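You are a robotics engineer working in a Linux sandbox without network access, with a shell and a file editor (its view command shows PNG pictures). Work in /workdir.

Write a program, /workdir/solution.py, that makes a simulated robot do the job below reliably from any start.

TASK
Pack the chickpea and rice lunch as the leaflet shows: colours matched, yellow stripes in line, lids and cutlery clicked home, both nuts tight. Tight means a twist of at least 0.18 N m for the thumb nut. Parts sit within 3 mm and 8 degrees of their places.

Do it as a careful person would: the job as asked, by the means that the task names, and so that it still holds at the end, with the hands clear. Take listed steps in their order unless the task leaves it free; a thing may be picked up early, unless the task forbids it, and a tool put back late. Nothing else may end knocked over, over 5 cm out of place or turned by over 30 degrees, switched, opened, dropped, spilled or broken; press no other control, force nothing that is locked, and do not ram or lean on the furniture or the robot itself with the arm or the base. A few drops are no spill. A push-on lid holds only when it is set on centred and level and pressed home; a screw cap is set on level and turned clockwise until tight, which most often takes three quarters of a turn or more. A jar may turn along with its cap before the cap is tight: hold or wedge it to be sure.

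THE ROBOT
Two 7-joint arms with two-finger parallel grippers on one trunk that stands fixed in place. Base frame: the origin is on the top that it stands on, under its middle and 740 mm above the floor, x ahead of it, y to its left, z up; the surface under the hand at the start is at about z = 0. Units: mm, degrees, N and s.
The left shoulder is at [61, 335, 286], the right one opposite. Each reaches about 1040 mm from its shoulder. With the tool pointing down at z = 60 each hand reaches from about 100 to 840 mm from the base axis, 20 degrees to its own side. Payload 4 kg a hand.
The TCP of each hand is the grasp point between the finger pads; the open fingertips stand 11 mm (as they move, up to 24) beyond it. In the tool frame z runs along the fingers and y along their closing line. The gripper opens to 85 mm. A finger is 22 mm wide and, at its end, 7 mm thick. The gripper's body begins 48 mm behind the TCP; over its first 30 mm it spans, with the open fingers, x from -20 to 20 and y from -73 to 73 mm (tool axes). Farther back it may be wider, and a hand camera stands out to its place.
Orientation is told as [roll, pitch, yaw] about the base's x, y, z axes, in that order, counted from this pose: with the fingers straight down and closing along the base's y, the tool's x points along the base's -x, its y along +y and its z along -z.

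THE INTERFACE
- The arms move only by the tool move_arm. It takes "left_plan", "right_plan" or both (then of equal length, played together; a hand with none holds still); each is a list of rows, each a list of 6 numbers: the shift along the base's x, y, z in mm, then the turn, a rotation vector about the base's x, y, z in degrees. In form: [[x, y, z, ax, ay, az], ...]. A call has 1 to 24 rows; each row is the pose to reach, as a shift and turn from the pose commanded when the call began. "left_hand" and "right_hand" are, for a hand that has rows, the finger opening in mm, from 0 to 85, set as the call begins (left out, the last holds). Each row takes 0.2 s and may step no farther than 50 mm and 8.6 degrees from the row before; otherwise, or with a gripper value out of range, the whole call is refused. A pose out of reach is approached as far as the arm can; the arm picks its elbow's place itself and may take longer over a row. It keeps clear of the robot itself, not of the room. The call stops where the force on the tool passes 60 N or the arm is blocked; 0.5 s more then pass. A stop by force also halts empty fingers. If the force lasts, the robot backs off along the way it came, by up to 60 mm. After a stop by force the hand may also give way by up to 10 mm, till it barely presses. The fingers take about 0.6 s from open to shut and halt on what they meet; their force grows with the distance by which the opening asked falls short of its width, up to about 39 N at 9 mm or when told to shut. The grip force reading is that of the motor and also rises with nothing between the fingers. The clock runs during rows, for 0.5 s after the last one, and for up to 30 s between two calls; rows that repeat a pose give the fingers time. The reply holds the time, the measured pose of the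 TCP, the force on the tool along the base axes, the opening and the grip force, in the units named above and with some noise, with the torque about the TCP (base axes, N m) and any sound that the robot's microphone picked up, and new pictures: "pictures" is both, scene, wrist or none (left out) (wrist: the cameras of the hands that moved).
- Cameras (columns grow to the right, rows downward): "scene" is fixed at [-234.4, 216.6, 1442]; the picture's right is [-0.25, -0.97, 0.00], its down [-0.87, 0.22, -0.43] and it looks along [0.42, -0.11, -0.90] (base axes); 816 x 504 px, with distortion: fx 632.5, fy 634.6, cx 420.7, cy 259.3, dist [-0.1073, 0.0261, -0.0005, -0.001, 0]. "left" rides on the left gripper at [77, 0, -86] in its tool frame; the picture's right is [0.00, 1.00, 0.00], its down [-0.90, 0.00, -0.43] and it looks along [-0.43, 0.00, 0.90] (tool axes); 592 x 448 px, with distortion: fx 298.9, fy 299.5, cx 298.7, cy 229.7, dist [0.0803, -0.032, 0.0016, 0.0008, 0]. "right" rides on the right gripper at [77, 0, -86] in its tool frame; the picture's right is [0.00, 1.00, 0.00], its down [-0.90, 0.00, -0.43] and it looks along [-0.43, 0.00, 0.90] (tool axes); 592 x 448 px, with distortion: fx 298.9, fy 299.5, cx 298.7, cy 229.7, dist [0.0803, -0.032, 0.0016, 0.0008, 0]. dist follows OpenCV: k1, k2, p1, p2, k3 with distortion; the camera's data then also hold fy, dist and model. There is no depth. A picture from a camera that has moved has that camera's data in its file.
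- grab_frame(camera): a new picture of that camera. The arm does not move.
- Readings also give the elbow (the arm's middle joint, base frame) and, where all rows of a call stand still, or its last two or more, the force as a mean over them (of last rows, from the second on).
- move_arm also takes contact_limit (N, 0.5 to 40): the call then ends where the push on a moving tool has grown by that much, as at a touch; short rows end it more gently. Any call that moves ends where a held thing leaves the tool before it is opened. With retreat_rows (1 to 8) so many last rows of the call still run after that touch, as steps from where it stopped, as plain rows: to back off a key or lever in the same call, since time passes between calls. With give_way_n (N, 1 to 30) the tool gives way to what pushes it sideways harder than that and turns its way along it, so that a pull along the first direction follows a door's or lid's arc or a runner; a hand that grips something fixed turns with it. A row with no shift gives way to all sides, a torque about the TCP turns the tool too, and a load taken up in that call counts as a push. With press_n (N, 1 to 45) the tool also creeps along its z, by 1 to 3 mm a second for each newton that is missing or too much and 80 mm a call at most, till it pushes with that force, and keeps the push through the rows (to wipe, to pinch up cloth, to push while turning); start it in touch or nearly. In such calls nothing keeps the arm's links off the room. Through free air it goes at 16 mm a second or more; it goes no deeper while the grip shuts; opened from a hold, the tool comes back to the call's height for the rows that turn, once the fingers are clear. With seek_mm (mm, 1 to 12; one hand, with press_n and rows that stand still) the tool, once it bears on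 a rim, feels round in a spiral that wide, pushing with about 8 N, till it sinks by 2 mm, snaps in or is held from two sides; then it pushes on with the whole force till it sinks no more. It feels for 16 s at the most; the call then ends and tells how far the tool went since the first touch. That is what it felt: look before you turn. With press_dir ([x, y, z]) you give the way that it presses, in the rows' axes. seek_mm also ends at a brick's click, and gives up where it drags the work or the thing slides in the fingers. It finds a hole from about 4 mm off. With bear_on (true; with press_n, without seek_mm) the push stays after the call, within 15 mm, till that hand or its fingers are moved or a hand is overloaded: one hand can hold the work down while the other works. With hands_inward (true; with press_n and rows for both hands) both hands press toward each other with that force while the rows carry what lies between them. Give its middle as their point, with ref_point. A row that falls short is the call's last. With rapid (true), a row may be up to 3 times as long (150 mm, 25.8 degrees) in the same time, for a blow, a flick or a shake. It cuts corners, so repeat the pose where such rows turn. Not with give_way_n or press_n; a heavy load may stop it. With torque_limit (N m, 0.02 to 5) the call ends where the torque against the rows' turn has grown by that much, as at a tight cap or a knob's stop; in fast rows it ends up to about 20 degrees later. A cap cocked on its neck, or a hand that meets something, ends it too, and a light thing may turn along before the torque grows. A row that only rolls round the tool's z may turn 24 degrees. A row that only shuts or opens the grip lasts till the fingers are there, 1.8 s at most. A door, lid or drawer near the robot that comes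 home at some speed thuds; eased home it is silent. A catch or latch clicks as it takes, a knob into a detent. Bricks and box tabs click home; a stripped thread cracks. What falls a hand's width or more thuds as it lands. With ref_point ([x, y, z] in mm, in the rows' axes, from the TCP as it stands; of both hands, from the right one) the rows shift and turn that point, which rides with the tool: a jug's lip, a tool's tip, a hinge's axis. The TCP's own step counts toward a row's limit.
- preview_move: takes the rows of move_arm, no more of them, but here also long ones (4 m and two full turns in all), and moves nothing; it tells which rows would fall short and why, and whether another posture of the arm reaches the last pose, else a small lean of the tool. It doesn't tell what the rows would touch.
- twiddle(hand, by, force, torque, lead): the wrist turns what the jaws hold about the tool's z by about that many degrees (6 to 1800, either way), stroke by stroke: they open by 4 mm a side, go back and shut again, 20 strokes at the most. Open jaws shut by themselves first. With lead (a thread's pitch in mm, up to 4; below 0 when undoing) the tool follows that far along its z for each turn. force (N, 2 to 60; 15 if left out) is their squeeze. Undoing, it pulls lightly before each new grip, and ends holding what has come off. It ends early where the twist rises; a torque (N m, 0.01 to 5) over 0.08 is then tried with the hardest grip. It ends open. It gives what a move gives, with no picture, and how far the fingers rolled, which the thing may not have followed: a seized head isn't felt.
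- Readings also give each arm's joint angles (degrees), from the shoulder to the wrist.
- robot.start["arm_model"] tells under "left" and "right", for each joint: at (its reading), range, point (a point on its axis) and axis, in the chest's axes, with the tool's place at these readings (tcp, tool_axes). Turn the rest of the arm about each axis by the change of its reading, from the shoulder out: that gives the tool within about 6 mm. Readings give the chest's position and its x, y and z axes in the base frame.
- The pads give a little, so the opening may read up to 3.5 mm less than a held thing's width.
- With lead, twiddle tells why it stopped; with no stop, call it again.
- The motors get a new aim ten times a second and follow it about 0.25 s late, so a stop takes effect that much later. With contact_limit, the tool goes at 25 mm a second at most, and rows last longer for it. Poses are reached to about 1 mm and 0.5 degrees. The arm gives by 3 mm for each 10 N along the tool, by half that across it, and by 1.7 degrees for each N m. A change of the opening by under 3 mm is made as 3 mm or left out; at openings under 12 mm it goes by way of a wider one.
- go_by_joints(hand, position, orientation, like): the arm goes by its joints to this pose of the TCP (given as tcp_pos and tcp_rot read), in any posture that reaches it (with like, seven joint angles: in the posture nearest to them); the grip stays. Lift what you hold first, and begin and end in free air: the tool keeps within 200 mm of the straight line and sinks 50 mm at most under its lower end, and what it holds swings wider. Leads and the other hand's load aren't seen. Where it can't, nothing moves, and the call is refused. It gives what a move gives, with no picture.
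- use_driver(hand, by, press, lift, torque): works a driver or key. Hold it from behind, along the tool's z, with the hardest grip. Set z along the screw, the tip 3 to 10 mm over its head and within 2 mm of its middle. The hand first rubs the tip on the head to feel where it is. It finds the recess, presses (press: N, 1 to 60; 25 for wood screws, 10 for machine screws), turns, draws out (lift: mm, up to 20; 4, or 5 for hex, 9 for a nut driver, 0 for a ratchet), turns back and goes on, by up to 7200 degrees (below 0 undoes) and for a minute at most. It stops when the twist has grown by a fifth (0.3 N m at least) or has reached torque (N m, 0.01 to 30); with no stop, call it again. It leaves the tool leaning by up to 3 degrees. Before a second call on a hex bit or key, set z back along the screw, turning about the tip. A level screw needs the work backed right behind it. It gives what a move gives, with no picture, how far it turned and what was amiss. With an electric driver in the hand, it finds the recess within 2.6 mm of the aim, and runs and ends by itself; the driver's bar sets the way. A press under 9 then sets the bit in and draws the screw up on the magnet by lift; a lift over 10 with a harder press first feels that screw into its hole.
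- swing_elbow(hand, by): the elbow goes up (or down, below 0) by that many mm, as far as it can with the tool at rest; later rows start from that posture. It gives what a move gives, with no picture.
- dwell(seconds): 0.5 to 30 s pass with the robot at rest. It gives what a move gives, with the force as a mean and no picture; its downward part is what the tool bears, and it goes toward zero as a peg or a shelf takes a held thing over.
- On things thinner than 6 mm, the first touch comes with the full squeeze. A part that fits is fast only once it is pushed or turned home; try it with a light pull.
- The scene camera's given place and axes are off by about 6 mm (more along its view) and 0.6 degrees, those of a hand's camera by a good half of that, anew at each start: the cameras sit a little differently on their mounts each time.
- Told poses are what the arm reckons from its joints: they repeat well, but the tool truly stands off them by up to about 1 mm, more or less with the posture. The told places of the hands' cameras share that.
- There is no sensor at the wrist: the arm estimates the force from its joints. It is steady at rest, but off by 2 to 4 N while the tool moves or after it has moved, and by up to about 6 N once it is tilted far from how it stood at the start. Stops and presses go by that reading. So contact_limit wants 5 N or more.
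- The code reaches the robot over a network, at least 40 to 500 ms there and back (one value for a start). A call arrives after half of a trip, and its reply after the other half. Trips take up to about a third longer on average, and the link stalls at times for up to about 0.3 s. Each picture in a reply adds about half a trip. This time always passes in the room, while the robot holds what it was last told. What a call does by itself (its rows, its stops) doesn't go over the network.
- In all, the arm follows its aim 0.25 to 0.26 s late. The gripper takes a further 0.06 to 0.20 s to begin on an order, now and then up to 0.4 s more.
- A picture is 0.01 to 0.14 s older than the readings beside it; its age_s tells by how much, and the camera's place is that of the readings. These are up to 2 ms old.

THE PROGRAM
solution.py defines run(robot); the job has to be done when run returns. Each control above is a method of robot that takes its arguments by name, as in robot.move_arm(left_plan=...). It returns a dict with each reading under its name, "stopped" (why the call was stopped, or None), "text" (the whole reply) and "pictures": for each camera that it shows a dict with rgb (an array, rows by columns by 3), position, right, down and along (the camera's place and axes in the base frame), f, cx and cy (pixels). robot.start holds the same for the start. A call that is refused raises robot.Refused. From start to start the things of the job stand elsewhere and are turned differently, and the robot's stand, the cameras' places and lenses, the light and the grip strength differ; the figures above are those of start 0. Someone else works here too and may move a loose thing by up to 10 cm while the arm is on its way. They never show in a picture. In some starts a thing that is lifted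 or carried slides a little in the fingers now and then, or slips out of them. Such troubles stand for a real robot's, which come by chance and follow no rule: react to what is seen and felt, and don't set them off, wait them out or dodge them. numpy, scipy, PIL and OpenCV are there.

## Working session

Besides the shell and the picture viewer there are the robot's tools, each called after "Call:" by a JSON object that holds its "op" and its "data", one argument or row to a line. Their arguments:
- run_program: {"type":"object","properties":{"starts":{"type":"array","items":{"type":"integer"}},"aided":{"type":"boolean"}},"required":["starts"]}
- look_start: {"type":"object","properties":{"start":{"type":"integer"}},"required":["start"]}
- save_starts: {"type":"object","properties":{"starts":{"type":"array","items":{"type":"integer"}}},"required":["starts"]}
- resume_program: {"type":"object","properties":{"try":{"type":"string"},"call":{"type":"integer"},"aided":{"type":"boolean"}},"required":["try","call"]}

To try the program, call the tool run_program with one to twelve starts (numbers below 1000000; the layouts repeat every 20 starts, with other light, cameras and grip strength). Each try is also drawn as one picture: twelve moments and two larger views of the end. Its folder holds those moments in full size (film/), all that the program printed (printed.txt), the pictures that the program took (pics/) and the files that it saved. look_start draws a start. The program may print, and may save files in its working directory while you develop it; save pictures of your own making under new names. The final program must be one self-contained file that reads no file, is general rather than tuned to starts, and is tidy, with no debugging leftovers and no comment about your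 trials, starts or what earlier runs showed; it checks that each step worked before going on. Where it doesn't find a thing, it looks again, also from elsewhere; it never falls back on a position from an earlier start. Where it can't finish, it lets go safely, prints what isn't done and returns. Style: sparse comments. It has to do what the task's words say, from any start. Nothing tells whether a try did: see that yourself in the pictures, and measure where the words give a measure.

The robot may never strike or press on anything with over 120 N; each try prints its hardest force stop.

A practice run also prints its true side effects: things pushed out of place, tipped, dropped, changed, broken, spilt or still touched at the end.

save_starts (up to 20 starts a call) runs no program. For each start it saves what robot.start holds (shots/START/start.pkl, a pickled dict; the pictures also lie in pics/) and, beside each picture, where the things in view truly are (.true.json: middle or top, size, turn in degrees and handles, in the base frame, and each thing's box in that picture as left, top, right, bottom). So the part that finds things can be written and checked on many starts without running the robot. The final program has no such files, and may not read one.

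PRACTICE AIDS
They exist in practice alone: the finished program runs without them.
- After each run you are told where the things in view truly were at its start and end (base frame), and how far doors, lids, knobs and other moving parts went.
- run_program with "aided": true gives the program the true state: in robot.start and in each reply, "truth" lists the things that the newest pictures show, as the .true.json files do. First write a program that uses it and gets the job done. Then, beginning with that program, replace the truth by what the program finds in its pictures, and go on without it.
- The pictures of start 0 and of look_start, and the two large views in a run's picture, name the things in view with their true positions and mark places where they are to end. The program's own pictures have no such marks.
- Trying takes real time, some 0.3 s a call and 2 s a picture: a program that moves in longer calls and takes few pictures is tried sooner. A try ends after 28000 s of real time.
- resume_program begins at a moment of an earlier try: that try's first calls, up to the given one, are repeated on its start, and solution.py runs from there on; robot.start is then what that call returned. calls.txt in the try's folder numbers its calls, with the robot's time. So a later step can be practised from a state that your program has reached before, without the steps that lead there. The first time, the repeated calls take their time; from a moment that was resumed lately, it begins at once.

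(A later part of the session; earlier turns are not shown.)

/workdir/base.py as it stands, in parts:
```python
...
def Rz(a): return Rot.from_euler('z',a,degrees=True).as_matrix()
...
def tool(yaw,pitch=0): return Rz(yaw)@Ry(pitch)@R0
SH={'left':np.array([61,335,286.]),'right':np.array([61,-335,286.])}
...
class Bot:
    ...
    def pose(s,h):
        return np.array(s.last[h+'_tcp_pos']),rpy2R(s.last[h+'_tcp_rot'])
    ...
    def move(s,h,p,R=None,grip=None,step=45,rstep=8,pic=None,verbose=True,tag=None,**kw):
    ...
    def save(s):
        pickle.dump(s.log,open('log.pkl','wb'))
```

View /workdir/v/a.png

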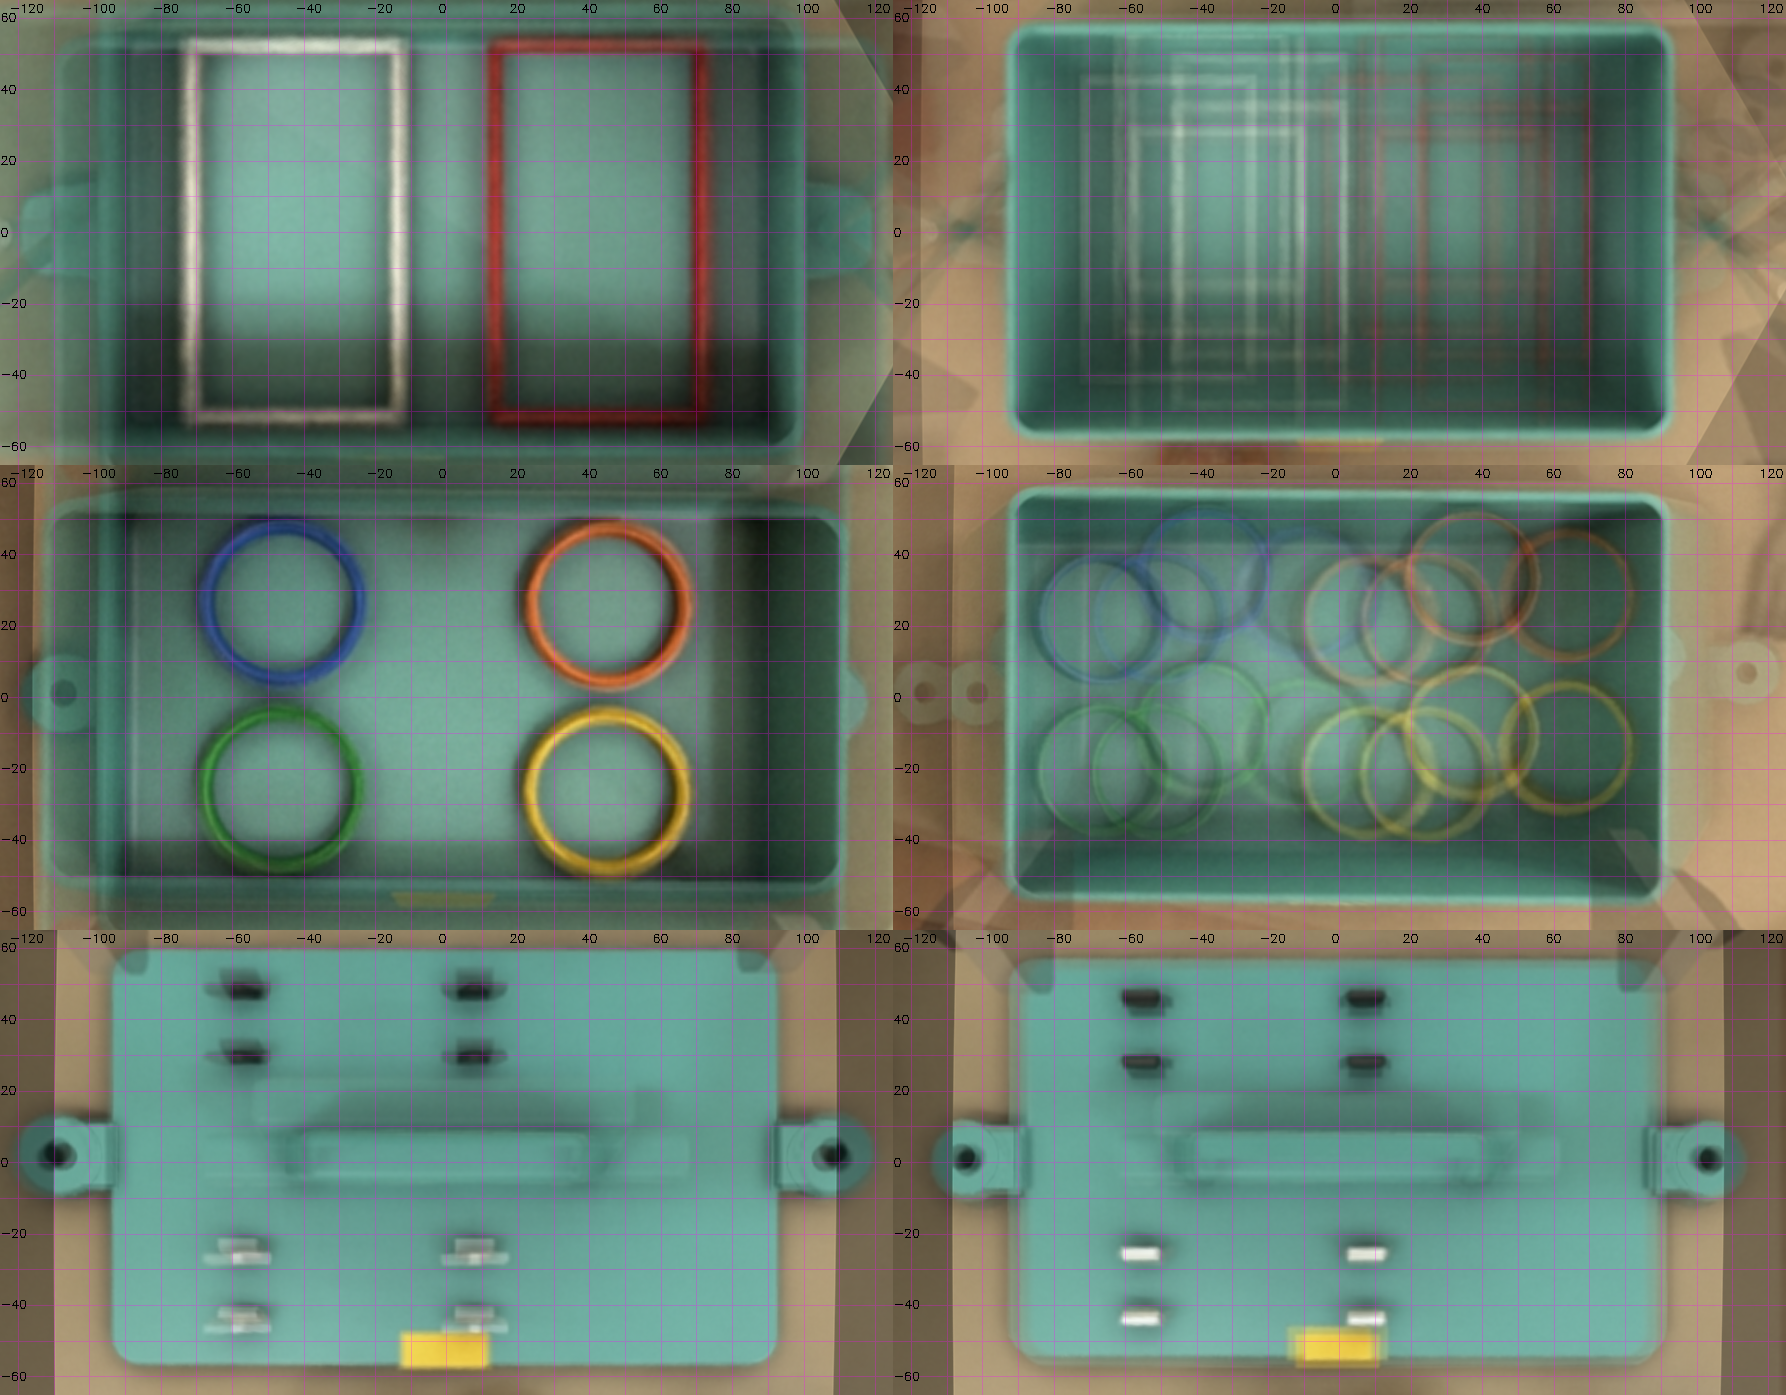

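```bash
cd /workdir; cat > ex1.py <<'E'
def run(robot):
    b=Bot(robot)
    try: go(b,robot)
    finally: b.save()
def go(b,robot):
    T={t['name']:t for t in robot.start['truth']}
    for h in SH:
        p=b.cmd[h][0].copy(); p[2]=370; b.move(h,p)
    b.last=robot.go_by_joints(hand='left',position=[330,400,340],orientation=[0,0,90],like=[-14,0,0,100,0,80,100]); print(b.last['text'])
    b.last=robot.go_by_joints(hand='right',position=[330,-260,340],orientation=[0,0,-90],like=[15,0,0,100,0,80,75]); print(b.last['text'])
    b.cmd={h:b.pose(h) for h in SH}
    for x,y in ((300,120),(540,200),(300,350),(540,450),(330,580)):
        b.move('left',[x,y,330],tool(90),pic=1,tag='survey')
    for x,y in ((300,-260),(540,-180),(300,-40),(540,70)):
        b.move('right',[x,y,330],tool(-90),pic=1,tag='survey')
    d=T['deep lunch tier']['centre']
    for h,ys in (('right',(-10,-90,-180,-270)),('left',(10,90,180,270))):
        for k,y in enumerate(ys):
            b.move(h,np.array([d[0],d[1],185])+Rz(y)@[20 if k%2==0 else 10,0,0],tool(y),pic=1,tag='calib')
        if h=='right': b.move(h,[330,-330,330],tool(90))
    b.move('left',[380,400,330],tool(180))
    r=robot.swing_elbow(hand='left',by=200); print(b.last['left_joint angles'],r['left_joint angles'],r['t']-b.last['t']); b.last=r
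    for n,t in T.items():
        if t['tilt']>3 and t['centre'][1]<200:
            c=t['centre']; b.move('right',[c[0],c[1],160],tool(200))
            if np.hypot(c[0]-61,c[1]+335)>240: b.move('right',[c[0],c[1],95],tool(200),pic=1,tag=n)
            else: b.move('right',[c[0],c[1],160],tool(200),pic=1,tag=n)
            b.move('right',[c[0],c[1],160],tool(200))
    b.log.append(('truth','',list(T.values())))
E
cat base.py ex1.py > solution.py
```

```text
(no output)
```

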